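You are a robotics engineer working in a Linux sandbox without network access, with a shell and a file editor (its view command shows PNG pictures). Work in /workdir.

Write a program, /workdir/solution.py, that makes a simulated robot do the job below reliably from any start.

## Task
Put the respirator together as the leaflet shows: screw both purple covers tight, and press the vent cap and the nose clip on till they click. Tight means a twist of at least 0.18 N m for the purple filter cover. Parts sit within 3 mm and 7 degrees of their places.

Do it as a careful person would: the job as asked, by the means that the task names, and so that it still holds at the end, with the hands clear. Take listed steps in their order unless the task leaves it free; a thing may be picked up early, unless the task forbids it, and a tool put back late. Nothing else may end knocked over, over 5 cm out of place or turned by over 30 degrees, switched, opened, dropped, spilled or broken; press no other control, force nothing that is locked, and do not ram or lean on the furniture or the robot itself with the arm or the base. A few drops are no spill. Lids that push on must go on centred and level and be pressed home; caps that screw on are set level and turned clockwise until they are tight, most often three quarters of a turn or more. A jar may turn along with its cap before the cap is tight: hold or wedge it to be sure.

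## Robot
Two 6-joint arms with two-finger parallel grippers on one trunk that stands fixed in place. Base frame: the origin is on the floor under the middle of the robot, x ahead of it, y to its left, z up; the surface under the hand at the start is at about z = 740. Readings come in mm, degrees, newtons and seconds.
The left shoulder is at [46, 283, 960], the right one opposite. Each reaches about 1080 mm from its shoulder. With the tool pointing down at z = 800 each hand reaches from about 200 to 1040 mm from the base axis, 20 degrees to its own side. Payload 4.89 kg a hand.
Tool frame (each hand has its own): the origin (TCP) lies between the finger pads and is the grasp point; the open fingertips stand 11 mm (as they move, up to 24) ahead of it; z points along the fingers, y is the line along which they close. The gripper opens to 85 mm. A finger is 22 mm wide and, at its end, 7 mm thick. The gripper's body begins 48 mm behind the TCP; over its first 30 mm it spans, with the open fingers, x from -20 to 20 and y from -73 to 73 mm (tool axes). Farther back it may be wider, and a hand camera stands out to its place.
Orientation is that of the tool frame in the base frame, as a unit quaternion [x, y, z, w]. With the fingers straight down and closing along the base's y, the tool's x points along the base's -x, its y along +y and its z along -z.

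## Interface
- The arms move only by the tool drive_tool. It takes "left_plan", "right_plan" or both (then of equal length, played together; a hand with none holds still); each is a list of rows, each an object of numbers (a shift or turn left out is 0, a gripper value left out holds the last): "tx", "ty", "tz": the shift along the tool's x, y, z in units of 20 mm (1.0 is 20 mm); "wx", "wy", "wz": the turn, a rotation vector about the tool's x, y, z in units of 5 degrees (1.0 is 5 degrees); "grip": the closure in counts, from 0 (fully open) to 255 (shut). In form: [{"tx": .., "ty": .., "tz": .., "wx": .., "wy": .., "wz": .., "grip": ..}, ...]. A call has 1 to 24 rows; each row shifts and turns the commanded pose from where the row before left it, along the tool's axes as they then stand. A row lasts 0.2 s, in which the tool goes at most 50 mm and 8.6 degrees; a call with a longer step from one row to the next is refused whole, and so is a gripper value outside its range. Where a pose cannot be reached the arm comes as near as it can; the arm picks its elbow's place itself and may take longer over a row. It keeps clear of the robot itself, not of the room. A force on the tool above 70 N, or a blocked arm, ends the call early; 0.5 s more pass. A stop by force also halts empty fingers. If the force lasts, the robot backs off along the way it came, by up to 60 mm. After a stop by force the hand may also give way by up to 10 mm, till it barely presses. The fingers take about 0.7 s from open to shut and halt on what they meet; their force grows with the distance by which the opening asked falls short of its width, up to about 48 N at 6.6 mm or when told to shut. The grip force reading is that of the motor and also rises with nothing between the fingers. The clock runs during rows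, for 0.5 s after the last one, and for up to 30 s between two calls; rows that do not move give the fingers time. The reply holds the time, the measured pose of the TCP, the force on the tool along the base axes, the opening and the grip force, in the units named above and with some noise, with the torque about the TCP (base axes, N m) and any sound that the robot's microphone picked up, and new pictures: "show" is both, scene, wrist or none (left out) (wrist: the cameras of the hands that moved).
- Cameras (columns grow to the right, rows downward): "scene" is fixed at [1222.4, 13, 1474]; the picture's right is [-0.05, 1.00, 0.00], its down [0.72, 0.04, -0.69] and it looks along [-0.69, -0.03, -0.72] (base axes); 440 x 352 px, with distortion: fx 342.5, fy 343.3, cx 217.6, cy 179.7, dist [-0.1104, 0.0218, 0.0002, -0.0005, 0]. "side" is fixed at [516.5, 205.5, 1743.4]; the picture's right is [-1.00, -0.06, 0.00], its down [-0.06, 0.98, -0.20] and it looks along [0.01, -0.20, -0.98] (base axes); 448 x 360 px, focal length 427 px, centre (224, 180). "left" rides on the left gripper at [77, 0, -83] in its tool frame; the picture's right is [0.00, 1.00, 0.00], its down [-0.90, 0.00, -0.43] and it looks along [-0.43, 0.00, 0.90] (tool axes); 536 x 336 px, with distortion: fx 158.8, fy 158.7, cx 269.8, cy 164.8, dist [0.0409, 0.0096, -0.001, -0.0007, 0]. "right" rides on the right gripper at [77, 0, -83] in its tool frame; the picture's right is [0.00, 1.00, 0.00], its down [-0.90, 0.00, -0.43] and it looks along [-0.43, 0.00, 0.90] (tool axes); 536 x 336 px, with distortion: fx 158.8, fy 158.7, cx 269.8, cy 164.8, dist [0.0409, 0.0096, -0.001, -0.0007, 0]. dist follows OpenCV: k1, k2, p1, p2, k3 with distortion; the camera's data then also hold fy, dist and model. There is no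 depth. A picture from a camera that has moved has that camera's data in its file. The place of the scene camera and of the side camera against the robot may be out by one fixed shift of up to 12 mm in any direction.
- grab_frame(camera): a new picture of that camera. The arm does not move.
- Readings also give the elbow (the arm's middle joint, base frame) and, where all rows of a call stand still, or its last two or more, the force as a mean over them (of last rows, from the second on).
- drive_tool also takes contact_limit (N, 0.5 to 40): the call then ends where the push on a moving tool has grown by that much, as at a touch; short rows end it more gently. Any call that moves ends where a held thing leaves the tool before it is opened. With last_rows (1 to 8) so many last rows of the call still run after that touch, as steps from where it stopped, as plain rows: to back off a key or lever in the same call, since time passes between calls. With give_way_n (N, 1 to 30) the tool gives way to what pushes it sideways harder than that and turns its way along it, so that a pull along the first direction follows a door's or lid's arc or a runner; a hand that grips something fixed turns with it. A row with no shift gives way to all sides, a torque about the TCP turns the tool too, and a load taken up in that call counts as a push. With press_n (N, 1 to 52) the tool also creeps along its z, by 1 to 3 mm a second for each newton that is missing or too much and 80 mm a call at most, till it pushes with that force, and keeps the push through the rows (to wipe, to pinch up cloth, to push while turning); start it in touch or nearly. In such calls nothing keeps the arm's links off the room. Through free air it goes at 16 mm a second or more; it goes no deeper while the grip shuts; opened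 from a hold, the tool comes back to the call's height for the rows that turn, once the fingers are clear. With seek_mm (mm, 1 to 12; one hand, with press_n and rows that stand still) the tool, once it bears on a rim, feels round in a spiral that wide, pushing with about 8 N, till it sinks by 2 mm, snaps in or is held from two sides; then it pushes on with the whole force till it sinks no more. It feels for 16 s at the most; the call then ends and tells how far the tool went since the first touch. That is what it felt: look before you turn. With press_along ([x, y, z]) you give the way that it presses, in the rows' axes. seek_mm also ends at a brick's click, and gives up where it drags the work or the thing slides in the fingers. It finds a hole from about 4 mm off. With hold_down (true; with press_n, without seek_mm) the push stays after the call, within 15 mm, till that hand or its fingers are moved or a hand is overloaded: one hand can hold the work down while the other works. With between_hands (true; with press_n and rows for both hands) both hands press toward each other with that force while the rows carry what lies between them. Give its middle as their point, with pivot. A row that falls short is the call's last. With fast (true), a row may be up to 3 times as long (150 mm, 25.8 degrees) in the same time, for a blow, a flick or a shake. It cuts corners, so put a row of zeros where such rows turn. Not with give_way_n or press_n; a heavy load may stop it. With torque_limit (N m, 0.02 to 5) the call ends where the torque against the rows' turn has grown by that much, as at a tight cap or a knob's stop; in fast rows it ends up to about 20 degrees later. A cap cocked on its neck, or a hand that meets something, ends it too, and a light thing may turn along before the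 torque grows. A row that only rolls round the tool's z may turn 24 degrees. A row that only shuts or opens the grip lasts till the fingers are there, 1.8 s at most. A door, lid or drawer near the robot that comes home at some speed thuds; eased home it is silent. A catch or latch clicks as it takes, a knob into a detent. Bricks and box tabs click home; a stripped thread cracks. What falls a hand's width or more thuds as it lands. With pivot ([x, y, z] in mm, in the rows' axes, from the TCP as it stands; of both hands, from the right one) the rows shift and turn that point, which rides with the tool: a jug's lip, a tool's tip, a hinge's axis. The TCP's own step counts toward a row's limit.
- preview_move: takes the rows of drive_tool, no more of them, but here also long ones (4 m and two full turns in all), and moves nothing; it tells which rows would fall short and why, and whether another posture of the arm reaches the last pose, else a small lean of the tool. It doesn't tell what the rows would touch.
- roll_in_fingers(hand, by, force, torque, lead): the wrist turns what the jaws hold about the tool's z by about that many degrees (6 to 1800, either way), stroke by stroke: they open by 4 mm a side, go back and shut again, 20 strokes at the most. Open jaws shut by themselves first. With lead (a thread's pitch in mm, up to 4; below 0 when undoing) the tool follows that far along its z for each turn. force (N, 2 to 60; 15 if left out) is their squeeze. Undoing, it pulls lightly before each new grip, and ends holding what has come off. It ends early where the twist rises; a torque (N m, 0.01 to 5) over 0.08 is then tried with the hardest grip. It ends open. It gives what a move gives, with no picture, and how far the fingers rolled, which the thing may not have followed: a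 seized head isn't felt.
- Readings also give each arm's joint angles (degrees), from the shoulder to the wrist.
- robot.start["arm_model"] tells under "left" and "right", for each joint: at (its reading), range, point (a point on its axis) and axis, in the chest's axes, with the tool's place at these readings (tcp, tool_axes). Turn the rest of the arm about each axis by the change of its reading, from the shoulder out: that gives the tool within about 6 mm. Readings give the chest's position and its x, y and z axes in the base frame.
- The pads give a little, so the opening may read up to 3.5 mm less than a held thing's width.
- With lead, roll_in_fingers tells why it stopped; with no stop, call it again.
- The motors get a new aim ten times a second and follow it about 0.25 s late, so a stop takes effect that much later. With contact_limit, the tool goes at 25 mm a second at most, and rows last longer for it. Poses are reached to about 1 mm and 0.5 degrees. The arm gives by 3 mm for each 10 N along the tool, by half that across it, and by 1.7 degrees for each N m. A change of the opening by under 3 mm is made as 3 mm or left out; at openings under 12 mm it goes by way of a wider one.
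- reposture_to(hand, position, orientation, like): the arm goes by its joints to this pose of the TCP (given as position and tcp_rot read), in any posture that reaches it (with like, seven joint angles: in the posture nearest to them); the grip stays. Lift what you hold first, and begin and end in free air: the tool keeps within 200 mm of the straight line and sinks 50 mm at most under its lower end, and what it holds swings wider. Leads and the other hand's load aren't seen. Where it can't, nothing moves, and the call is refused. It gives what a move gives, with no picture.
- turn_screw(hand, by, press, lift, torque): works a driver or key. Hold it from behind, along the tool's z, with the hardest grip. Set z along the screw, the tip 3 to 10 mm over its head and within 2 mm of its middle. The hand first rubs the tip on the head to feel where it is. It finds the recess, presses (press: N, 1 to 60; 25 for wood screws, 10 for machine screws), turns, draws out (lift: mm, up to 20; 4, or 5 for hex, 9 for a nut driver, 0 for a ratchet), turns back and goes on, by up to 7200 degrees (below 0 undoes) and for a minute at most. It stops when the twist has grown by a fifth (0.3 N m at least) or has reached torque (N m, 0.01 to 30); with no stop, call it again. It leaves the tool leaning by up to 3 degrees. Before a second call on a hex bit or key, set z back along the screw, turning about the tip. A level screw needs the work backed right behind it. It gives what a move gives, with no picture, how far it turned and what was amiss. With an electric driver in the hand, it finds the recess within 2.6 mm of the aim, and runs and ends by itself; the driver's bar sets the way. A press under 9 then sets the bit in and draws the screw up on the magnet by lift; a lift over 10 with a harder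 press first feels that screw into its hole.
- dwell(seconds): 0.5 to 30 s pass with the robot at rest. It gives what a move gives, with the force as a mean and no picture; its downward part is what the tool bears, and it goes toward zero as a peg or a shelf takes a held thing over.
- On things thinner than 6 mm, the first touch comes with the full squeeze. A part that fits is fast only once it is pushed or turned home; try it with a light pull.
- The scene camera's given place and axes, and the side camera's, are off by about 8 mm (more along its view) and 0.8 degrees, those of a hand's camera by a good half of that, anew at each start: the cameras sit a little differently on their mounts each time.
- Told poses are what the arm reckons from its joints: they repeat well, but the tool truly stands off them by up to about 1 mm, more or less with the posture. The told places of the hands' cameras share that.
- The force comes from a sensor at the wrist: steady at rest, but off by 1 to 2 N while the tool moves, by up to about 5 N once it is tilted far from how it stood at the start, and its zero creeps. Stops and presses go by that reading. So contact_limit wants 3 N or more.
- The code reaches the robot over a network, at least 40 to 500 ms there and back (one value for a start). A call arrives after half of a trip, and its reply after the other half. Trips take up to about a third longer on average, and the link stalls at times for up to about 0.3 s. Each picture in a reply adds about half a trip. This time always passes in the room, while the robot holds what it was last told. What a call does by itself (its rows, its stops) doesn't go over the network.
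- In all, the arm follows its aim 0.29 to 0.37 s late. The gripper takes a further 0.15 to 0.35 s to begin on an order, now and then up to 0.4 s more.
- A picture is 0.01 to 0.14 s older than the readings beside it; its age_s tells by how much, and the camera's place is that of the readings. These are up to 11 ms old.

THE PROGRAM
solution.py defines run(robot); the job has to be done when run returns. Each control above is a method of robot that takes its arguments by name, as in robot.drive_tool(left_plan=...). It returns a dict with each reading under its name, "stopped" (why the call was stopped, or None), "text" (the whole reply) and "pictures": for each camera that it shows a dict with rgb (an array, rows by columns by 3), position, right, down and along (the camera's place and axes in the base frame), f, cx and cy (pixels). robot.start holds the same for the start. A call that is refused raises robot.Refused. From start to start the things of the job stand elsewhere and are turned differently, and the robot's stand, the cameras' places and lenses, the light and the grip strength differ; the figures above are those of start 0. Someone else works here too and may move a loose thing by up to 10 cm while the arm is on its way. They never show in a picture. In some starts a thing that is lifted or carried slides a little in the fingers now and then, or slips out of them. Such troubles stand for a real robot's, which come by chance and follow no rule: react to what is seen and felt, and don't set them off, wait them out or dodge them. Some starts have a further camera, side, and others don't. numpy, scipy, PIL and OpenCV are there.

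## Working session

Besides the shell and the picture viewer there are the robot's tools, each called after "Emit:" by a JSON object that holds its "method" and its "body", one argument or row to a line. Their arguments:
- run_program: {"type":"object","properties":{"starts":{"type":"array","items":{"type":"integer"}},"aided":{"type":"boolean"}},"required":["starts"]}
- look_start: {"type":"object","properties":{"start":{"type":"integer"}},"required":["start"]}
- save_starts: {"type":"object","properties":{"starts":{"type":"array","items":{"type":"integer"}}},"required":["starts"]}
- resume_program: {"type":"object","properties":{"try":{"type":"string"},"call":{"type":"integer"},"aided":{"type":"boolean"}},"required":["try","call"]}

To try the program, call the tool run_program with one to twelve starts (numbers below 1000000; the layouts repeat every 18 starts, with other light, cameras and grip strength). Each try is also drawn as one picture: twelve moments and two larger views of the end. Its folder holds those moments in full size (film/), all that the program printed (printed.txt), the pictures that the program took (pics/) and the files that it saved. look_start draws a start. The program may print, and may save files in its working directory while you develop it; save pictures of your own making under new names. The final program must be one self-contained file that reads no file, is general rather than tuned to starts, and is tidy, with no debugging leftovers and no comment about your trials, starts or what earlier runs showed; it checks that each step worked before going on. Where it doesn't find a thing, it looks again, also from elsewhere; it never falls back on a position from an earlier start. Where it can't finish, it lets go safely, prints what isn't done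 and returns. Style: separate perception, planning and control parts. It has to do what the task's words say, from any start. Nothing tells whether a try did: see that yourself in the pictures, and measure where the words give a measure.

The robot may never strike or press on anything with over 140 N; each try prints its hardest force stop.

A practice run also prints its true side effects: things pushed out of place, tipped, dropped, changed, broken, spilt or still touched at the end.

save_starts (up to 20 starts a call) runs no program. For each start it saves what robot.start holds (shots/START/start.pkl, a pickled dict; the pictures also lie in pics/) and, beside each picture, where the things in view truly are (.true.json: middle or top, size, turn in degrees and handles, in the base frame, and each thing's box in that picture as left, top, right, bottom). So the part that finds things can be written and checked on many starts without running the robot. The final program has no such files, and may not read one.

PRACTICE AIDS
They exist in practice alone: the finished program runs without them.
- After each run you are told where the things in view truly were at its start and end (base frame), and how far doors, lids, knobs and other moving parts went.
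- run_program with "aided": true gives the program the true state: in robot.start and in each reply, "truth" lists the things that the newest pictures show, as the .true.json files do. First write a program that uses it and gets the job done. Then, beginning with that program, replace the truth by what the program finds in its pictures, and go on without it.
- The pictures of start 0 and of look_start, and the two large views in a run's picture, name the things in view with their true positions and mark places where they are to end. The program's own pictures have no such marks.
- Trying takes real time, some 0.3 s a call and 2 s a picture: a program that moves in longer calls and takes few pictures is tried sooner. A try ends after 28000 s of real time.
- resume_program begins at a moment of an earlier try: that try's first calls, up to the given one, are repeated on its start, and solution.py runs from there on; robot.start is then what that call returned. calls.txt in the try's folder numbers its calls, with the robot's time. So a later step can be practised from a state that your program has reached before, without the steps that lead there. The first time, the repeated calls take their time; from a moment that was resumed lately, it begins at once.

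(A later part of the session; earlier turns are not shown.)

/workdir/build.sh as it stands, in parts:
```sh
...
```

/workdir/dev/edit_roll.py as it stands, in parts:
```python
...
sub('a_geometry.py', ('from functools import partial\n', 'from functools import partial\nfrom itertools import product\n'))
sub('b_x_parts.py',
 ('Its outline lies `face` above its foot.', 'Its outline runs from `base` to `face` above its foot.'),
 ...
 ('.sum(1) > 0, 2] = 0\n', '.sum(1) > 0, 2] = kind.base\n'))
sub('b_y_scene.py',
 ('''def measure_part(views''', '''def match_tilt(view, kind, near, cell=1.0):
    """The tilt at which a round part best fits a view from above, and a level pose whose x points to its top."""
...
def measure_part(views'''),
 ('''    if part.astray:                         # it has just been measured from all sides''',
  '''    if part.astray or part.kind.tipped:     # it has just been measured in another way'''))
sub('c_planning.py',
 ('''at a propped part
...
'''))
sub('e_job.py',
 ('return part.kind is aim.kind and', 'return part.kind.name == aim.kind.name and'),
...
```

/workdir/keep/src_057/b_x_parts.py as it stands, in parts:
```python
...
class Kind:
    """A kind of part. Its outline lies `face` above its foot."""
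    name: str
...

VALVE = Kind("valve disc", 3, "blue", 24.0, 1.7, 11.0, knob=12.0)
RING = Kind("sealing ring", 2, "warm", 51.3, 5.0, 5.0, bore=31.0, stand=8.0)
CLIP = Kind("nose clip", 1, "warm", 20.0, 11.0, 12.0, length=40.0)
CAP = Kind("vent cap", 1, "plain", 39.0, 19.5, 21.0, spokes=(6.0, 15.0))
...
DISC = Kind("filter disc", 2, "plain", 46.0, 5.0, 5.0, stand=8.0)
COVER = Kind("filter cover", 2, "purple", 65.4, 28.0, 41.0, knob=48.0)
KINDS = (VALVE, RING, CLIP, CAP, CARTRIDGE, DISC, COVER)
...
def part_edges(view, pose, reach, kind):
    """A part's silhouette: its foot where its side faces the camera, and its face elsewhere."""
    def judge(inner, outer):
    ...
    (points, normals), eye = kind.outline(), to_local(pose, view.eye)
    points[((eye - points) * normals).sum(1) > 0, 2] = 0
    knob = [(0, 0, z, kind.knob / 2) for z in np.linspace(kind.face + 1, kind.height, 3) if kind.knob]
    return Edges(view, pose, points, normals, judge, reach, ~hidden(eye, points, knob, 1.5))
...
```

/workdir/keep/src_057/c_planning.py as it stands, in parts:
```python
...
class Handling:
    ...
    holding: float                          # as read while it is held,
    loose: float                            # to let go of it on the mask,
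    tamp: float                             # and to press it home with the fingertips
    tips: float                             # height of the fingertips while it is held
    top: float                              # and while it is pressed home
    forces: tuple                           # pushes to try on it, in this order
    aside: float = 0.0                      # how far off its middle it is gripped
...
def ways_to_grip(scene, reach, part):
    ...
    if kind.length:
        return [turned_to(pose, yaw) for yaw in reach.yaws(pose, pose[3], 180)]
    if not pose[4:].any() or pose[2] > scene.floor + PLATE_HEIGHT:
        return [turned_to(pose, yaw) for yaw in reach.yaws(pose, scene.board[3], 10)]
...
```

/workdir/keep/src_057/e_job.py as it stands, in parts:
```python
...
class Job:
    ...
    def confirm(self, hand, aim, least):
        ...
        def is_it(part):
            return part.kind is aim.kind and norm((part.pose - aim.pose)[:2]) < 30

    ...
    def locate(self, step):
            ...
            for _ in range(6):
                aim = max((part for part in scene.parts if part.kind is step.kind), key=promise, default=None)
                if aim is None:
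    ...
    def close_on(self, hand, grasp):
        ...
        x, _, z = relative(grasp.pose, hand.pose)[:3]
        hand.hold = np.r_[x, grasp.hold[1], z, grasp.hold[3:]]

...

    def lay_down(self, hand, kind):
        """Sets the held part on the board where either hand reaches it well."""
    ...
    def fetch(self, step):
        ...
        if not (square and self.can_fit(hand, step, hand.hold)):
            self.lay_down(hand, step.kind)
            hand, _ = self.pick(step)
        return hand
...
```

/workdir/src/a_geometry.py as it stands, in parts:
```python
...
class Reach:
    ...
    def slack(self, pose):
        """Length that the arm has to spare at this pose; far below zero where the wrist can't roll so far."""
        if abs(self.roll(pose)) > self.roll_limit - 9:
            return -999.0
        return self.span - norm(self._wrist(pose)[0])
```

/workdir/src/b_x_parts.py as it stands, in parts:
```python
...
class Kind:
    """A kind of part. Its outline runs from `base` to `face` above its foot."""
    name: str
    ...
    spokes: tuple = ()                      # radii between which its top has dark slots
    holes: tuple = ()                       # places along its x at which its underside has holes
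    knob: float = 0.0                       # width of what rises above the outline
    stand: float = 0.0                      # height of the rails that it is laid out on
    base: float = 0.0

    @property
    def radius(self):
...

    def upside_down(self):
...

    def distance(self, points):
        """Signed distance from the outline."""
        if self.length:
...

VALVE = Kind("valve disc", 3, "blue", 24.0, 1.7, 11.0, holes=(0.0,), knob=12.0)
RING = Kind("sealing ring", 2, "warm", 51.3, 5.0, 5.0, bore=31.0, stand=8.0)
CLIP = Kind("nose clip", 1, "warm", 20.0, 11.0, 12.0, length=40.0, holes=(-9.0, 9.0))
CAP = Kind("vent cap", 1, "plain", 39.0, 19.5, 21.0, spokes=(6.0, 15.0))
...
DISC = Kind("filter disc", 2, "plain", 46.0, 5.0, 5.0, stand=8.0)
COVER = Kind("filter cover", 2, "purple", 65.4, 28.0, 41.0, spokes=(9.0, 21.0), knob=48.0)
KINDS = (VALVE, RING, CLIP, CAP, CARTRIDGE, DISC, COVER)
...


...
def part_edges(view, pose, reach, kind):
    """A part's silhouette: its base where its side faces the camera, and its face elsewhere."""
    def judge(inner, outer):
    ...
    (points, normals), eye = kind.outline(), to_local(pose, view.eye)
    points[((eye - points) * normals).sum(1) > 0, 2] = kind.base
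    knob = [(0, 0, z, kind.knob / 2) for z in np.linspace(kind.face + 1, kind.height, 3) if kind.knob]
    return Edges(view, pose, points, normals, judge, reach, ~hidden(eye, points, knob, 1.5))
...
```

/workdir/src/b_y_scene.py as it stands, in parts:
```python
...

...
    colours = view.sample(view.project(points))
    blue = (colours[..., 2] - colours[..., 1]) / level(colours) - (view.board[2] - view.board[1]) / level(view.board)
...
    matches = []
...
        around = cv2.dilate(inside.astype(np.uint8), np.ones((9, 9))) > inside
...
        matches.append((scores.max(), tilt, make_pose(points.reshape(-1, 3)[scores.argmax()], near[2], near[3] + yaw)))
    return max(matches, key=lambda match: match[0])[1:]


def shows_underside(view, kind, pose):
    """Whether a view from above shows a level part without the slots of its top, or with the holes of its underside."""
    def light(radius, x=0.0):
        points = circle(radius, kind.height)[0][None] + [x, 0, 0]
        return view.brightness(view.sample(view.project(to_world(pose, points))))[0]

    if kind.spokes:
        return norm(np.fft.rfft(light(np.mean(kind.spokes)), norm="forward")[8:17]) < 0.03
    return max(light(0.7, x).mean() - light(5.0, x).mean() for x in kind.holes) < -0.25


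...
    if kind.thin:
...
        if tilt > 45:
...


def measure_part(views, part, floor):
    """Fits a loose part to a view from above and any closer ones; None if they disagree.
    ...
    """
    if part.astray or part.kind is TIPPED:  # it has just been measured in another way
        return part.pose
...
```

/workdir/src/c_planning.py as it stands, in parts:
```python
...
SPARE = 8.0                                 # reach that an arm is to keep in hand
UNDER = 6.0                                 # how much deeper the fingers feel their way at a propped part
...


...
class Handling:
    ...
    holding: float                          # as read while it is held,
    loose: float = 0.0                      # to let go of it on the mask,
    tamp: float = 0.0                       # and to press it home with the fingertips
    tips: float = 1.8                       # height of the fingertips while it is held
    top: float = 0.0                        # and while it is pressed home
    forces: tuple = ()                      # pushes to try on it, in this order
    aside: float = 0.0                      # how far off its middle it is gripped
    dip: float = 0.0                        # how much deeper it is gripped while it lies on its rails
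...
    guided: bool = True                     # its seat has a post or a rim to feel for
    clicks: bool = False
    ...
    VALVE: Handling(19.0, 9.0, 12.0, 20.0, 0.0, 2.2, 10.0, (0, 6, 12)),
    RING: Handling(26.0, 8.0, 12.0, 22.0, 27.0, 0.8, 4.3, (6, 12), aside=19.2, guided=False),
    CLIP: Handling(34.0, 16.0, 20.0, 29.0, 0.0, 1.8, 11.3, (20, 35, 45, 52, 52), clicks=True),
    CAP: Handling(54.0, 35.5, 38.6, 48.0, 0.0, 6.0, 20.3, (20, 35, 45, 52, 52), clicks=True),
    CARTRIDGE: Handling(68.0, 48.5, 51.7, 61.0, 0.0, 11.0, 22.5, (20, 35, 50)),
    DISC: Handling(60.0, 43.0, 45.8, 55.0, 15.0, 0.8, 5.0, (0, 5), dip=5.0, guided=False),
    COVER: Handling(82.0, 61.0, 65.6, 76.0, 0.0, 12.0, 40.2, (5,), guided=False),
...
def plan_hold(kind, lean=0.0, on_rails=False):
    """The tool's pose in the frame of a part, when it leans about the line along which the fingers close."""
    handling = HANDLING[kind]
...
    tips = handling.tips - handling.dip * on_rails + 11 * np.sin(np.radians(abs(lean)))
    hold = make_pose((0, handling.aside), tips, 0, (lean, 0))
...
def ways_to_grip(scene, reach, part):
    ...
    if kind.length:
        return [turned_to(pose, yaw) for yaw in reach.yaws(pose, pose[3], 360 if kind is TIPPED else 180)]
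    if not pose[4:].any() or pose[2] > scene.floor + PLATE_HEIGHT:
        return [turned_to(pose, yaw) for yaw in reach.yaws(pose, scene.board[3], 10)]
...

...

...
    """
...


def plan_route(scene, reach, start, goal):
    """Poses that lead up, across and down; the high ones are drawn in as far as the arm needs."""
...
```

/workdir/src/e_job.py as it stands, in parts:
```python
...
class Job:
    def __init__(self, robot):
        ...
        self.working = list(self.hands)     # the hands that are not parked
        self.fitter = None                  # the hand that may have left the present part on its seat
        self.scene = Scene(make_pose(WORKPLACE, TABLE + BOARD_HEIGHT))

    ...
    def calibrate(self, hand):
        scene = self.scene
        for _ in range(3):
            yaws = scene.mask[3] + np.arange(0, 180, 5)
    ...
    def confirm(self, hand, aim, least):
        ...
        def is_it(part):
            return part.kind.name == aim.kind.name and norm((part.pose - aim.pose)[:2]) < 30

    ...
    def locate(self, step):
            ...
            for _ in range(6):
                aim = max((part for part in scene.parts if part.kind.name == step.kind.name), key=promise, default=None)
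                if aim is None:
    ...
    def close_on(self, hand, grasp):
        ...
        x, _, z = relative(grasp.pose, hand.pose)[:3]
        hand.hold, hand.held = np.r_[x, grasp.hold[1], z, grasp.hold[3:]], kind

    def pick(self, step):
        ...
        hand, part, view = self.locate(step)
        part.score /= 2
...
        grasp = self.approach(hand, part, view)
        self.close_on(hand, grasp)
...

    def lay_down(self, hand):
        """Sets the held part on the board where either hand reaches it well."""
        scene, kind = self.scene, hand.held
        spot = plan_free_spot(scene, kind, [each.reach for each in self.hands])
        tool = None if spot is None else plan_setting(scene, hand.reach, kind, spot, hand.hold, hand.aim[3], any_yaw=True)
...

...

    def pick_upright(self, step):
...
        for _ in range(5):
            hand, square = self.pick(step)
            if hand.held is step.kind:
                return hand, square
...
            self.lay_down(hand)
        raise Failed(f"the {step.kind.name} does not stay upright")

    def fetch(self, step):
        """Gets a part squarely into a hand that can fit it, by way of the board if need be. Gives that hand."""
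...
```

```bash
cd /workdir; cp keep/src_057/c_planning.py keep/src_057/e_job.py keep/src_057/b_x_parts.py src/; cat > dev/edit_hand.py <<'EOF'
OUT = {}
def sub(f, *pairs):
    s = open('src/' + f).read()
    for a, b in pairs:
        assert s.count(a) == 1, (f, a, s.count(a))
        s = s.replace(a, b)
    OUT[f] = s
sub('b_x_parts.py',
 ('Its outline lies `face` above its foot.', 'Its outline runs from `base` to `face` above its foot.'),
 ('''    knob: float = 0.0 ''', '''    holes: tuple = ()                       # places along its x at which its underside has holes
    knob: float = 0.0 '''),
 ('''laid out on

''', '''laid out on
    base: float = 0.0

'''),
 ('''    def distance(self, points):
''', '''    def upside_down(self):
        """The same part on its top, with its x and y swapped."""
        width, length = (self.length, self.width) if self.length else (self.width, 0.0)
        return replace(self, width=width, length=length, base=self.height - self.face, face=self.height, knob=0.0)

    def distance(self, points):
'''),
 ('11.0, knob=12.0)', '11.0, holes=(0.0,), knob=12.0)'),
 ('12.0, length=40.0)', '12.0, length=40.0, holes=(-9.0, 9.0))'),
 ('41.0, knob=48.0)', '41.0, spokes=(9.0, 21.0), knob=48.0)'),
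 ('CARTRIDGE, DISC, COVER)\n', '''CARTRIDGE, DISC, COVER)
TIPPED = replace(VALVE, length=20.0, height=21.0)       # a valve that rests on its rim and, toward its x, on its knob
'''),
 ("its foot where its side", "its base where its side"),
 ('.sum(1) > 0, 2] = 0\n', '.sum(1) > 0, 2] = kind.base\n'))
s = open('src/b_y_scene.py').read()
old = s[s.index('def match_tilt'):s.index('def measure_part')]
sub('b_y_scene.py', (old, '''def match_valve(view, near, span=56.0):
    """The tilt at which a valve best fits a view from above, and a level pose at its foot with x toward its knob."""
    points = grid(near, span, span, 1.0, VALVE.width / 3)
    colours = view.sample(view.project(points))
    blue = (colours[..., 2] - colours[..., 1]) / level(colours) - (view.board[2] - view.board[1]) / level(view.board)
    blue = np.clip(blue / max(np.percentile(blue, 95), 0.01), 0, 1).astype(np.float32)
    discs = [(z, (VALVE.width if z <= VALVE.face else VALVE.knob) / 2) for z in np.arange(0, VALVE.height, 0.5)]
    matches = []
    for tilt, yaw in product((0, 30, 60), range(0, 360, 12)):
        offsets, (cos, sin) = grid(make_pose((0, 0), 0, -yaw), span, span, 1.0), bearing(tilt)
        inside = np.any([np.hypot((offsets[..., 0] - z * sin) / cos, offsets[..., 1]) < r for z, r in discs], axis=0)
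        around = cv2.dilate(inside.astype(np.uint8), np.ones((9, 9))) > inside
        scores = (mean_over(blue, inside) - mean_over(blue, around)) * (norm(offsets) < 14)
        matches.append((scores.max(), tilt, make_pose(points.reshape(-1, 3)[scores.argmax()], near[2], near[3] + yaw)))
    return max(matches, key=lambda match: match[0])[1:]


def shows_underside(view, kind, pose):
    """Whether a view from above shows a level part without the slots of its top, or with the holes of its underside."""
    def light(radius, x=0.0):
        points = circle(radius, kind.height)[0][None] + [x, 0, 0]
        return view.brightness(view.sample(view.project(to_world(pose, points))))[0]

    if kind.spokes:
        return norm(np.fft.rfft(light(np.mean(kind.spokes)), norm="forward")[8:17]) < 0.03
    return max(light(0.7, x).mean() - light(5.0, x).mean() for x in kind.holes) < -0.25


def tell_way_up(view, kind, pose):
    """A loose part's kind and pose as it lies: upright, upside down or tipped."""
    if kind.thin:
        return kind, pose
    overturned, share = fit_part([view], kind.upside_down(), pose + 90 * YAW, [X, Y])
    if kind is VALVE and max(share, fit_part([view], kind, pose, [X, Y])[1]) < 0.6:
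        tilt, tipped = match_valve(view, pose)
        if tilt > 45:
            return TIPPED, tipped
    return (kind.upside_down(), overturned) if shows_underside(view, kind, overturned - 90 * YAW) else (kind, pose)


'''), ('part.kind.tipped:     #', 'part.kind is TIPPED:  #'))
sub('c_planning.py',
 ('''at a propped part
''', '''at a propped part
SLANT = 52.0                                # lean of the tool that sets a fallen valve down to topple toward its foot
'''),
 ('    loose: float                            #', '    loose: float = 0.0                      #'),
 ('    tamp: float                             #', '    tamp: float = 0.0                       #'),
 ('    tips: float                             #', '    tips: float = 1.8                       #'),
 ('    top: float                              #', '    top: float = 0.0                        #'),
 ('    forces: tuple                           #', '    forces: tuple = ()                      #'),
 ('''    guided: bool = True ''', '''    lean: float = 0.0                       # of the tool while it grips it
    guided: bool = True '''),
 ('''guided=False),
}
''', '''guided=False),
    TIPPED: Handling(38.0, 20.0, 24.0, lean=-24.0),
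    VALVE.upside_down(): Handling(38.0, 20.0, 24.0, lean=-24.0),
    CLIP.upside_down(): Handling(54.0, 36.0, 40.0),
    CAP.upside_down(): Handling(54.0, 35.5, 38.6, tips=6.0),
    CARTRIDGE.upside_down(): Handling(68.0, 48.5, 51.7, tips=8.0),
    COVER.upside_down(): Handling(82.0, 61.0, 65.6, tips=21.0),
}
'''),
 ('''    handling = HANDLING[kind]
    tips =''', '''    handling = HANDLING[kind]
    lean += handling.lean
    tips ='''),
 ('reach.yaws(pose, pose[3], 180)]\n    if not', 'reach.yaws(pose, pose[3], 360 if kind is TIPPED else 180)]\n    if not'),
 ('''def plan_route(''', '''def plan_handover(reach, kind, hold):
    """Where an arm holds out an upside-down part of this kind, and how the other hand takes it from its top.

    The two hands meet head on, with their fingers crossed. Their line is skew, since a wrist locks pointing sideways.
    """
    side = np.sign(reach.base[1])
    yaw = 180 + 60 * side
    offered = make_pose((reach.base[0] + 400, 0), TABLE + 440, yaw, 115 * bearing(yaw))
    foot = to_world(offered, kind.height * UP)
    return compose(offered, hold), Grasp(kind, make_pose(foot, foot[2], yaw - 90 * side, -65 * bearing(yaw)), plan_hold(kind))


def plan_route('''))
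sub('e_job.py',
 ('return part.kind is aim.kind and', 'return part.kind.name == aim.kind.name and'),
 ('''part for part in scene.parts if part.kind is step.kind), key''', '''part for part in scene.parts if part.kind.name == step.kind.name), key'''),
 ('        hand.hold = np.r_[x, grasp.hold[1], z, grasp.hold[3:]]', '        hand.hold, hand.held = np.r_[x, grasp.hold[1], z, grasp.hold[3:]], kind'),
 ('''        part.score /= 2
''', '''        part.score /= 2
        part.kind, part.pose = tell_way_up(view, step.kind, part.pose)
'''),
 ('def lay_down(self, hand, kind):', 'def lay_down(self, hand):'),
 ('''        scene = self.scene
        spot = plan_free_spot''', '''        scene, kind = self.scene, hand.held
        spot = plan_free_spot'''),
 ('''    def fetch(self, step):''', '''    def hand_over(self, giver, kind):
        """Passes an upside-down part to the other hand, which then holds it upright. Gives that hand."""
        taker = next(hand for hand in self.hands if hand is not giver)
        offer, grasp = plan_handover(giver.reach, kind, giver.hold)
        level_offer = offer * (X + Y + Z + YAW)
        self.go(giver, level_offer)
        giver.settle(offer)
        self.working = [taker, giver]
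        taker.grip(HANDLING[kind].wide)
        taker.move(hover(grasp.above, grasp.pose), grasp.above)
        self.close_on(taker, grasp)
        giver.release(HANDLING[giver.held].wide)
        giver.move(hover(offer, offer), step=20.0)
        return taker

    def pick_upright(self, step):
        """As `pick`, but a part that has fallen over is first laid down the right way up."""
        for _ in range(5):
            hand, square = self.pick(step)
            if hand.held is step.kind:
                return hand, square
            if step.kind is VALVE:
                hand.hold = plan_hold(VALVE, SLANT)
            elif not hand.hold[4]:
                hand = self.hand_over(hand, step.kind)
            self.lay_down(hand)
        raise Failed(f"the {step.kind.name} does not stay upright")

    def fetch(self, step):'''),
 ('''        hand, square = self.pick(step)
        if not (square''', '''        hand, square = self.pick_upright(step)
        if not (square'''),
 ('''            self.lay_down(hand, step.kind)
            hand, _ = self.pick(step)''', '''            self.lay_down(hand)
            hand, _ = self.pick_upright(step)'''),
 ('''            self.fitter = None
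            self.lay_down(hand, step.kind)''', '''            self.fitter = None
            self.lay_down(hand)'''),
 ('''                    self.lay_down(hand, step.kind)''', '''                    self.lay_down(hand)'''))
for f, s in OUT.items(): open('src/' + f, 'w').write(s)
EOF
python3 dev/edit_hand.py && cat > dev/x_roll.py <<'EOF'
def state(job, kind, xy, hand):
    ts = truths(job, kind, (hand.side, 'side', 'scene'))
    if not ts: return None, 'gone'
    t = min(ts, key=lambda t: norm(np.array(t['centre'][:2]) - xy[:2]))
    return t, f'{t["tilt"]}/{norm(np.array(t["centre"][:2]) - xy[:2]):.0f}'
OUT = []
def _pd(j, r, hand, part, tool):
    OUT.append('>' + state(j, next(k for k in KINDS if k.name == part.kind.name), part.pose, hand)[1])
_trace(Job, 'put_down', _pd)
_trace(Job, 'hand_over', lambda j, r, g, k: OUT.append('H' + g.side[0]) or f'   handed over {g.read("joint angles")} {r.read("joint angles")} F {r.read("ft_force")} hold {r.hold}')
def flip(job, hand, kind):
    """Lays the held upright part down the wrong way up."""
    if kind is VALVE:
        hand.hold = plan_hold(VALVE, SLANT); hand.held = TIPPED
    else:
        hand = job.hand_over(hand, kind.upside_down())
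    job.lay_down(hand); part = job.scene.parts.pop()
    return hand, part.pose
def run(robot):
    job = Job(robot); first = 0
    try:
        job.prepare(); first = len(LOG)
        for kind in KINDS_TO_FLIP:
            step = next(s for s in STEPS if s.kind is kind); JOB[1] = STEPS.index(step); OUT.append('| ' + WORD[kind])
            try:
                if kind is VALVE: keep = HANDLING[VALVE]; HANDLING[VALVE] = replace(keep, lean=-32.0)
                try: hand, _ = job.pick(step)
                finally:
                    if kind is VALVE: HANDLING[VALVE] = keep
                if kind is not VALVE and hand.hold[4]: job.lay_down(hand); hand, _ = job.pick(step)
                hand, spot = flip(job, hand, kind)
            except Failed as e:
                OUT.append('!!' + str(e)[:40]); job.recover(step, e); job.fitter = None; continue
            t, s = state(job, kind, spot, hand)
            if t is None or t['tilt'] < 60: continue
            spare = [p for p in job.scene.parts if p.kind.name == kind.name and norm(p.pose[:2] - t['centre'][:2]) > 20]
            job.scene.parts = [p for p in job.scene.parts if p.kind.name != kind.name] + spare + [Part(kind, make_pose(t['centre'], 749))]
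            inner = job.locate
            def locate(step):
                for p in job.scene.parts:
                    if any(norm(p.pose[:2] - q.pose[:2]) < 15 for q in spare): p.score = 0.01
                return inner(step)
            job.locate = locate; OUT.append('..')
            for _ in range(3):
                try:
                    hand, _ = job.pick_upright(step); job.lay_down(hand); OUT.append('OK'); break
                except Failed as e:
                    OUT.append('!' + str(e)[:40]); job.recover(step, e); job.fitter = None
            job.locate = inner
        job.withdraw()
    except Exception: print(traceback.format_exc()[-700:])
    print(' '.join(OUT)); save(robot, first)
KINDS_TO_FLIP = (COVER, CAP, CARTRIDGE, CLIP, VALVE)
EOF
cat > dev/t_a.py <<'EOF'
exec(open('dev/load.py').read())
D=[d for f in sorted(glob.glob('runs/060_*/drops.pkl')) for d in L(f)]
D=[d for d in D if d['truth']['centre'][2]>700]
K={k.name:k for k in KINDS}; out=[]
for i,d in sorted(enumerate(D),key=lambda x:(x[1]['kind'],x[1]['truth']['tilt'])):
    t=d['truth']; k=K[d['kind']]; v=vw(d['views'][0]); c=np.array(t['centre'])
    ps=[p for p in find_parts([v],make_pose(c,749),(120,120)) if norm(p.pose[:2]-c[:2])<20 and p.kind is k]
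    if ps: kk,pose=tell_way_up(v,k,ps[0].pose); out.append(f"{k.name.split()[-1][:3]}{t['tilt']}{'T' if kk is TIPPED else 'u' if kk is k else 'O'}{norm(pose[:2]-c[:2]):.0f}")
print(' '.join(out))
EOF
python3 dev/t_a.py; ./build.sh x_tools x_roll
```

```text
car0u0 car0u0 car0u2 car0u0 car0u3 car17u0 car27u4 car180O0 cov0u0 cov0u0 cov0u2 cov12u0 cov13u0 cov14u0 cov164O5 cov180O1 cov180O1 cov180O1 cli0u3 cli0u0 cli180O2 cli180O1 cli180O1 dis0u0 dis0u0 dis0u0 dis0u2 dis0u0 dis0u0 dis0u0 dis28u2 dis119T4 dis119T5 dis119T4 dis119T5 dis119T5 dis119T6 dis180O0 cap0u0 cap0u0 cap143O3 cap180O0 cap180O0 cap180O1
1581 solution.py
```

Emit:
{"method": "run_program", "body": {
  "starts": [3,4],
  "aided": true
}}

```text
start 3: the program ran to its end; ended at 985 s after 544 calls; force stops 0; side effects: resp valve0 is still touched; picture: runs/063_start3/film.png
truly, at the start (base frame, mm): respirator mask middle [681.0, -2.0, 789.0], turned -135.0 degrees; blue valve disc middle [602.0, 202.0, 754.0], turned 89.0 degrees; blue valve disc middle [709.0, 303.0, 754.0], turned -68.0 degrees; blue valve disc middle [774.0, 153.0, 754.0], turned -158.0 degrees; orange sealing ring middle [684.0, 206.0, 759.0], turned -135.0 degrees; grey filter cartridge middle [905.0, 102.0, 762.0], turned 41.0 degrees; white filter disc middle [780.0, 245.0, 759.0], turned -135.0 degrees; orange sealing ring middle [472.0, -6.0, 759.0], turned -135.0 degrees; grey filter cartridge middle [616.0, -156.0, 762.0], turned 8.0 degrees; white filter disc middle [433.0, -101.0, 759.0], turned -135.0 degrees; purple filter cover middle [886.0, 237.0, 769.0], turned 104.0 degrees; purple filter cover middle [469.0, -219.0, 769.0], turned -54.0 degrees; silver vent cap middle [790.0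, 336.0, 759.0], turned -93.0 degrees; yellow nose clip middle [378.0, -121.0, 755.0], turned -23.0 degrees; teal project board middle [646.0, 33.0, 748.0], turned -135.0 degrees; leaflet middle [908.0, -134.0, 873.0], turned -127.0 degrees
truly, at the end (base frame, mm): respirator mask middle [681.0, -2.0, 789.0], turned -135.0 degrees; blue valve disc middle [409.0, -187.0, 905.0], turned 146.0 degrees; blue valve disc middle [709.0, 303.0, 754.0], turned -68.0 degrees; blue valve disc middle [774.0, 153.0, 754.0], turned -158.0 degrees; orange sealing ring middle [684.0, 206.0, 759.0], turned -135.0 degrees; grey filter cartridge middle [905.0, 102.0, 762.0], turned 41.0 degrees; white filter disc middle [780.0, 245.0, 759.0], turned -135.0 degrees; orange sealing ring middle [472.0, -6.0, 759.0], turned -135.0 degrees; grey filter cartridge middle [600.0, -152.0, 762.0], turned 4.0 degrees; white filter disc middle [433.0, -101.0, 759.0], turned -135.0 degrees; purple filter cover middle [886.0, 237.0, 769.0], turned 104.0 degrees; purple filter cover middle [500.0, -209.0, 769.0], turned 141.0 degrees; silver vent cap middle [529.0, -109.0, 759.0], turned 111.0 degrees; yellow nose clip middle [345.0, -123.0, 755.0], turned 30.0 degrees; teal project board middle [646.0, 33.0, 748.0], turned -135.0 degrees
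>.Failed: the arm fell short

During handling of the above exception, another exception occurred:

Traceback (most recent call last):
  File "x_roll", line 48, in run
  File "solution.py", line 1523, in recover
    self.lay_down(hand)
    ~~~~~~~~~~~~~^^^^^^
  File "trace", line 24, in _w
  File "solution.py", line 1370, in lay_down
    self.go(hand, hover(tool, spot))
    ~~~~~~~^^^^^^^^^^^^^^^^^^^^^^^^^
  File "solution.py", line 1166, in go
    hand.move(*plan_route(self.scene, hand.reach, hand.aim, goal))
    ~~~~~~~~~^^^^^^^^^^^^^^^^^^^^^^^^^^^^^^^^^^^^^^^^^^^^^^^^^^^^^
  File "solution.py", line 1053, in move
    raise Failed("the arm fell short")
<run_path>.Failed: the arm fell short

| purple Hr >180/1 .. Hr >0/1 >0/1 OK | silver Hl >180/1 .. Hr >0/0 >0/0 OK | grey Hr >180/1 .. Hr >0/1 >0/0 OK | yellow Hr >180/1 .. !the nose clip is not where it was seen Hr >0/1 >0/1 OK | blue >121/5 .. !the arm fell short

start 4: the program ran to its end; ended at 697 s after 437 calls; force stops 0; side effects: none; picture: runs/063_start4/film.png
truly, at the start (base frame, mm): respirator mask middle [681.0, -73.0, 789.0], turned -135.0 degrees; blue valve disc middle [595.0, 59.0, 754.0], turned 44.0 degrees; blue valve disc middle [821.0, -22.0, 754.0], turned 53.0 degrees; blue valve disc middle [433.0, -275.0, 754.0], turned -126.0 degrees; orange sealing ring middle [684.0, 136.0, 759.0], turned -135.0 degrees; grey filter cartridge middle [704.0, 227.0, 762.0], turned -108.0 degrees; white filter disc middle [780.0, 175.0, 759.0], turned -135.0 degrees; orange sealing ring middle [472.0, -76.0, 759.0], turned -135.0 degrees; grey filter cartridge middle [354.0, -124.0, 762.0], turned -121.0 degrees; white filter disc middle [433.0, -172.0, 759.0], turned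 -135.0 degrees; purple filter cover middle [551.0, -21.0, 769.0], turned 130.0 degrees; purple filter cover middle [554.0, -162.0, 769.0], turned -17.0 degrees; silver vent cap middle [928.0, 63.0, 759.0], turned -166.0 degrees; yellow nose clip middle [557.0, -322.0, 755.0], turned -52.0 degrees; teal project board middle [646.0, -37.0, 748.0], turned -135.0 degrees; leaflet middle [898.0, -209.0, 873.0], turned -138.0 degrees
truly, at the end (base frame, mm): respirator mask middle [681.0, -73.0, 789.0], turned -135.0 degrees; blue valve disc middle [595.0, 59.0, 754.0], turned 44.0 degrees; blue valve disc middle [821.0, -22.0, 754.0], turned 53.0 degrees; blue valve disc middle [433.0, -275.0, 754.0], turned -126.0 degrees; orange sealing ring middle [684.0, 136.0, 759.0], turned -135.0 degrees; grey filter cartridge middle [704.0, 227.0, 762.0], turned -108.0 degrees; white filter disc middle [780.0, 175.0, 759.0], turned -135.0 degrees; orange sealing ring middle [472.0, -76.0, 759.0], turned -135.0 degrees; grey filter cartridge middle [507.0, -246.0, 762.0], turned -123.0 degrees; white filter disc middle [433.0, -172.0, 759.0], turned -135.0 degrees; purple filter cover middle [551.0, -23.0, 769.0], turned 128.0 degrees; purple filter cover middle [554.0, -162.0, 769.0], turned -17.0 degrees; silver vent cap middle [783.0, 74.0, 759.0], turned 73.0 degrees; yellow nose clip middle [493.0, -330.0, 755.0], turned 30.0 degrees
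| purple !!the part left the fingers | silver >0/0 Hl >180/1 .. Hl >0/1 !the vent cap is not where it was seen >0/1 OK | grey Hr >180/1 .. Hr >0/1 >0/1 OK | yellow Hr >180/1 .. Hr >0/1 >0/1 OK | blue !!the arm fell short
```

```bash
cd /workdir; grep -v 'calibrated\|stock\|feel' runs/063_start4/trace.txt | cut -c1-230 | head -12; echo ...; tail -8 runs/063_start4/trace.txt | cut -c1-200;  echo ====; grep -v 'calibrated\|stock\|feel' runs/063_start3/trace.txt | cut -c1-230 | (head -4; tail -14); grep -n -i 'left the\|short' runs/063_start4/calls.txt | cut -c1-300 | head -5; tail -3 runs/063_start3/calls.txt | cut -c1-300
```

```text
[30] t=163 pick filter cover right at [551.2 -19.3 828.2 355.   -0.   -0. ] hold [ 0.2  0.  28.9  0.   0.   0. ] w=65.9 g=21.9
     * 164.4 ['heard: thud'] the held thing left the tool; the commanded pose is now the at [547.7, -19.0, 931.2]
  !hand_over: Lost the part left the fingers
[32] t=193 pick vent cap left at [927.2  65.6 829.  305.4   4.7  -6.1] hold [-3.5  0.  30.2  0.   8.   0. ] w=38.9 g=17.3
   laid at [783.4  73.1 749.  300.    0.    0. ]
[34] t=220 pick vent cap left at [784.1  72.8 828.  295.1  -0.    0.2] hold [ 0.2  0.  29.   0.   0.   0. ] w=38.3 g=17.8
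   handed over [  3.4  40.    0.   75.9 -20.3  35.6 -40.1] [ 16.3  -8.8   0.  126.  174.5  51.1  68. ] F [-3.6  0.   1.2] hold [ 0.3  0.  28.9  0.   0.   0. ]
   laid at [783.4  73.1 749.  150.    0.    0. ]
[36] t=281 pick vent cap left at [782.7  73.4 827.7 175.1   0.1   0.2] hold [-0.3  0.  28.9  0.   0.   0. ] w=38.3 g=17.8
   handed over [  3.5  40.3   0.   75.7 -20.3  35.9 -40.3] [ 16.2  -8.7   0.  125.9 174.6  51.   68.1] F [-3.9  0.4  0.6] hold [-0.3  0.  29.   0.   0.   0. ]
   laid at [783.4  73.1 749.  150.    0.    0. ]
  !pick: Failed the vent cap is not where it was seen
...
      feel False [ 0.2 -0.6  0.6] F [-0.1  0.6  0.6]
      feel True [ 0.3 -0.7  5.9] F [0.4 0.6 1.3]
   laid at [ 493.5 -329.9  749.   210.     0.     0. ]
[54] t=678 pick nose clip right at [ 493.  -329.8  824.6  210.3   -0.     0.1] hold [-0.2  0.  25.4  0.   0.   0. ] w=20.0 g=18.2
      feel False [-0.2 -0.2 -0.1] F [-0.8  0.1  0.6]
      feel True [ 0.  -0.2  4. ] F [-0.7  0.5  1.4]
   laid at [ 493.5 -329.9  749.   210.     0.     0. ]
  !pick: Failed the arm fell short
====
[30] t=190 pick filter cover right at [ 468.2 -218.8  828.4  345.1    0.1    0.1] hold [-0.4  0.  29.7  0.   0.   0. ] w=65.7 g=19.9
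   handed over [  3.5  40.3   0.   75.7 -20.3  35.8 -40.5] [ 17.3  -7.1   0.  125.  175.1  52.1  68.3] F [ 0.   1.  -0.8] hold [-0.3  0.  38.8  0.   0.   0. ]
   laid at [ 500.6 -208.4  749.   210.     0.     0. ]
[32] t=269 pick filter cover right at [ 499.8 -208.6  836.9  174.8    0.     0.1] hold [-0.2  0.  38.4  0.   0.   0. ] w=65.7 g=19.7
542 980.1 s drive_tool
543 983.7 s drive_tool
544 985.1 s drive_tool
```

View /workdir/runs/063_start3/film.png

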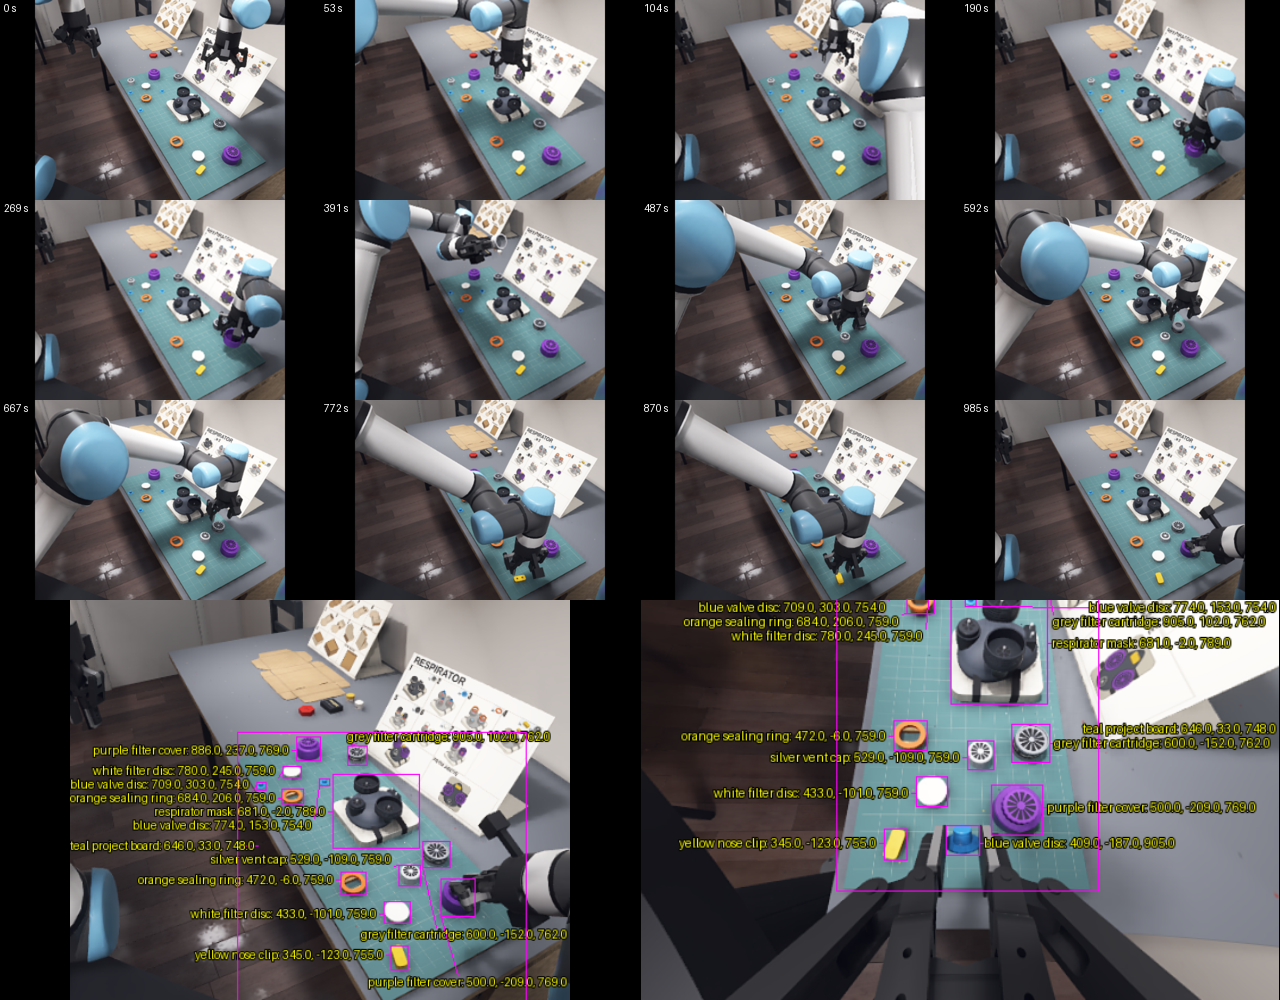

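```bash
cd /workdir; cat > dev/x_prev.py <<'EOF'
def run(robot):
    job = Job(robot); hand = job.hands[0]; job.park(job.hands[1]); seen = set(); r_ = hand.reach
    def ok(goal):
        rows, at = [], hand.aim
        for g, n in ((goal * (X + Y + Z + YAW), 4), (goal, 6)):
            ch = (g - at) / n
            for _ in range(n):
                fr = tool_axes(at); sp = Rotation.from_matrix(fr.T @ tool_axes(at + ch)).as_rotvec(degrees=True)
                rows.append(dict(zip(("tx", "ty", "tz", "wx", "wy", "wz"), np.r_[ch[:3] @ fr / 20, sp / 5].tolist()))); at = at + ch
        t = robot.preview_move(right_plan=rows)['text']
        key = ''.join(c for c in t if not c.isdigit())[:60]
        if key not in seen and len(seen) < 4: seen.add(key); print('  ', t[:260].replace('\n', ' '))
        return 'short' not in t or 'no row' in t.lower()
    for z in (765, 920):
        for r in (330, 400, 480, 600, 750):
            xy = r_.base[:2] + r * bearing(35); out = []
            for d in (0, 45, 90, 180, -90, -45):
                h = r_.heading(xy) + d; lo, hi = 0, 64
                for _ in range(4):
                    mid = (lo + hi) / 2
                    lo, hi = (mid, hi) if ok(make_pose(xy, z, r_.heading(xy) + 180, mid * bearing(h))) else (lo, mid)
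                p = make_pose(xy, z, r_.heading(xy) + 180, (lo + 2) * bearing(h)); w = r_._wrist(p)[0]
                out.append(f'{d}:{lo:.0f}' + (f'(w{norm(w[:2]):.0f},{w[2]:.0f})' if lo < 60 else ''))
            print(z, r, ' '.join(out))
EOF
./build.sh x_tools x_prev; grep -a 'valve' runs/063_start3/trace.txt | cut -c1-200; tail -4 runs/063_start3/trace.txt | cut -c1-200
```

```text
1581 solution.py
[58] t=935 pick valve disc left at [589.7 203.1 827.2 175.2  32.1  -2.8] hold [ 12.8   0.   28.    0.  -32.    0. ] w=12.2 g=17.6
[60] t=980 pick valve disc right at [ 417.1 -181.7  827.2   48.2  -16.2  -17.7] hold [ 10.2   0.   28.1   0.  -24.    0. ] w=22.8 g=18.8
   laid at [ 408.7 -187.2  749.   240.     0.     0. ]
[60] t=980 pick valve disc right at [ 417.1 -181.7  827.2   48.2  -16.2  -17.7] hold [ 10.2   0.   28.1   0.  -24.    0. ] w=22.8 g=18.8
  !lay_down: Failed the arm fell short
  !lay_down: Failed the arm fell short
```

Emit:
{"method": "run_program", "body": {
  "starts": [3],
  "aided": true
}}

```text
start 3: the program ran to its end; ended at 82 s after 241 calls; force stops 0; side effects: none; picture: runs/064_start3/film.png
truly, at the start (base frame, mm): respirator mask middle [681.0, -2.0, 789.0], turned -135.0 degrees; blue valve disc middle [602.0, 202.0, 754.0], turned 89.0 degrees; blue valve disc middle [709.0, 303.0, 754.0], turned -68.0 degrees; blue valve disc middle [774.0, 153.0, 754.0], turned -158.0 degrees; orange sealing ring middle [684.0, 206.0, 759.0], turned -135.0 degrees; grey filter cartridge middle [905.0, 102.0, 762.0], turned 41.0 degrees; white filter disc middle [780.0, 245.0, 759.0], turned -135.0 degrees; orange sealing ring middle [472.0, -6.0, 759.0], turned -135.0 degrees; grey filter cartridge middle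 [616.0, -156.0, 762.0], turned 8.0 degrees; white filter disc middle [433.0, -101.0, 759.0], turned -135.0 degrees; purple filter cover middle [886.0, 237.0, 769.0], turned 104.0 degrees; purple filter cover middle [469.0, -219.0, 769.0], turned -54.0 degrees; silver vent cap middle [790.0, 336.0, 759.0], turned -93.0 degrees; yellow nose clip middle [378.0, -121.0, 755.0], turned -23.0 degrees; teal project board middle [646.0, 33.0, 748.0], turned -135.0 degrees; leaflet middle [908.0, -134.0, 873.0], turned -127.0 degrees
truly, at the end (base frame, mm): respirator mask middle [681.0, -2.0, 789.0], turned -135.0 degrees; blue valve disc middle [602.0, 202.0, 754.0], turned 89.0 degrees; blue valve disc middle [709.0, 303.0, 754.0], turned -68.0 degrees; blue valve disc middle [774.0, 153.0, 754.0], turned -158.0 degrees; orange sealing ring middle [684.0, 206.0, 759.0], turned -135.0 degrees; grey filter cartridge middle [905.0, 102.0, 762.0], turned 41.0 degrees; white filter disc middle [780.0, 245.0, 759.0], turned -135.0 degrees; orange sealing ring middle [472.0, -6.0, 759.0], turned -135.0 degrees; grey filter cartridge middle [616.0, -156.0, 762.0], turned 8.0 degrees; white filter disc middle [433.0, -101.0, 759.0], turned -135.0 degrees; purple filter cover middle [886.0, 237.0, 769.0], turned 104.0 degrees; purple filter cover middle [469.0, -219.0, 769.0], turned -54.0 degrees; silver vent cap middle [790.0, 336.0, 759.0], turned -93.0 degrees; yellow nose clip middle [378.0, -121.0, 755.0], turned -23.0 degrees; teal project board middle [646.0, 33.0, 748.0], turned -135.0 degrees; leaflet middle [908.0, -134.0, 873.0], turned -127.0 degrees
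   right hand would fall short: row 7, 8, 9, 10 (row 7: the arm would meet the robot's body; short by 0.0 mm and 3.0 degrees; no clear posture reaches the last pose from here; it does with the tool turned by [7.0, 12.0, 6.0] degrees about the base axes)
   right hand would fall short: row 10 (row 10: the arm would meet the robot's body; short by 0.0 mm and 3.0 degrees; no clear posture reaches the last pose from here; it does with the tool turned by [-14.0, -3.0, -4.0] degrees about the base axes)
   every row is in reach
765 330 0:12(w146,16) 45:12(w142,26) 90:60 180:60 -90:60 -45:60
   right hand would fall short: row 9, 10 (row 9: the arm would meet the robot's body; short by 0.0 mm and 5.0 degrees; no clear posture reaches the last pose from here; it does with the tool turned by [-13.0, 7.0, 0.0] degrees about the base axes)
765 400 0:40(w141,-82) 45:36(w142,-32) 90:60 180:60 -90:60 -45:60
765 480 0:52(w206,-134) 45:60 90:60 180:60 -90:60 -45:60
765 600 0:60 45:60 90:60 180:60 -90:60 -45:60
765 750 0:60 45:60 90:60 180:40(w826,52) -90:60 -45:60
920 330 0:32(w83,105) 45:36(w47,136) 90:60 180:60 -90:60 -45:60
920 400 0:44(w133,56) 45:48(w109,90) 90:60 180:60 -90:60 -45:60
920 480 0:60 45:60 90:60 180:60 -90:60 -45:60
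920 600 0:60 45:60 90:60 180:60 -90:60 -45:60
920 750 0:60 45:60 90:60 180:36(w808,212) -90:60 -45:60
```

```bash
cd /workdir; python3 - <<'EOF'
def sub(f, *pairs):
    s = open(f).read()
    for a, b in pairs:
        assert s.count(a) == 1, (f, a, s.count(a)); s = s.replace(a, b)
    open(f, 'w').write(s)
sub('src/a_geometry.py', ('''        """Length that the arm has to spare at this pose; far below zero where the wrist can't roll so far."""''',
 '''        """Length that the arm has to spare at this pose, outward or inward; far below zero past the wrist's roll."""'''),
 ('''        return self.span - norm(self._wrist(pose)[0])
''', '''        wrist = self._wrist(pose)[0]
        return min(self.span - norm(wrist), norm(wrist[:2]) - 140 - norm(pose[4:]))
'''))
sub('src/c_planning.py', ('''    return compose(offered, hold), Grasp(kind, make_pose(foot, foot[2], yaw - 90 * side, -65 * bearing(yaw)), plan_hold(kind))
''', '''    upright = make_pose(foot, foot[2], yaw - 90 * side, -65 * bearing(yaw))
    return compose(offered, hold), Grasp(kind, upright, plan_hold(kind))
'''))
sub('src/e_job.py', ('''        level_offer = offer * (X + Y + Z + YAW)
        self.go(giver, level_offer)
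''', '''        self.go(giver, offer * (X + Y + Z + YAW))
'''))
EOF
cat > dev/x_valve.py <<'EOF'
def run(robot):
    job = Job(robot); first = 0; step = STEPS[0]; kind = VALVE; JOB[1] = 0
    def leaning(k, lean):
        keep = HANDLING[k]; HANDLING[k] = replace(keep, lean=lean)
        try: return job.pick(step)[0]
        finally: HANDLING[k] = keep
    try:
        job.prepare(); first = len(LOG); inner = job.locate
        for n in range(6):
            OUT.append('|'); job.locate = inner
            try:
                hand = leaning(VALVE, -32.0); hand.hold = plan_hold(VALVE, SLANT); hand.held = TIPPED; job.lay_down(hand)
                spare = [p for p in job.scene.parts[:-1] if p.kind.name == kind.name]
                def locate(step):
                    for p in job.scene.parts:
                        if any(norm(p.pose[:2] - q.pose[:2]) < 15 for q in spare): p.score = 0.01
                    return inner(step)
                job.locate = locate
                if n % 2:
                    hand = leaning(TIPPED, 28.0); hand.hold = plan_hold(VALVE, -34); job.lay_down(hand)
            except Failed as e:
                OUT.append('!!' + str(e)[:40]); job.recover(step, e); job.fitter = None; continue
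            OUT.append('..')
            for _ in range(3):
                try:
                    hand, _ = job.pick_upright(step); job.lay_down(hand); OUT.append('OK'); break
                except Failed as e:
                    OUT.append('!' + str(e)[:40]); job.recover(step, e); job.fitter = None
            for p in spare: p.score = 1
            job.scene.parts[-1].score = 0.5
        job.withdraw()
    except Exception: print(traceback.format_exc()[-700:])
    print(' '.join(OUT)); save(robot, first)
EOF
./build.sh x_tools x_roll x_valve; ls dev; awk 'length>122{print FILENAME": "FNR}' src/*.py
```

```text
1583 solution.py
arm2.py
base.py
cal0.pkl
cal1.pkl
cal2.pkl
collect.py
core.py
dv.py
e1.py
e10.py
e2.py
e3.py
e4.py
e4lib.py
e5.py
e6.py
e7.py
e7lib.py
e8.py
e9.py
edit_hand.py
edit_roll.py
load.py
maps.pkl
mounts.pkl
pics.py
reach.py
sheet.py
st.py
strays
t_a.py
t_alarm.py
t_b.py
t_board.py
t_board2.py
t_board3.py
t_board4.py
t_c.py
t_cal.py
t_cal2.py
t_cal3.py
t_close.py
t_col.py
t_cov.py
t_det.py
t_find.py
t_fit.py
t_fit2.py
t_hold.py
t_hover.py
t_inhand.py
t_lay.py
t_mask.py
t_moved.py
t_plan.py
t_shows.py
t_shows2.py
t_shows3.py
t_shows4.py
t_tilt.py
t_top.py
trace.py
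vis.py
x_collect.py
x_disc.py
x_drop.py
x_first.py
x_lean.py
x_prev.py
x_recover.py
x_res.py
x_roll.py
x_search.py
x_stray.py
x_thin.py
x_tools.py
x_valve.py
```

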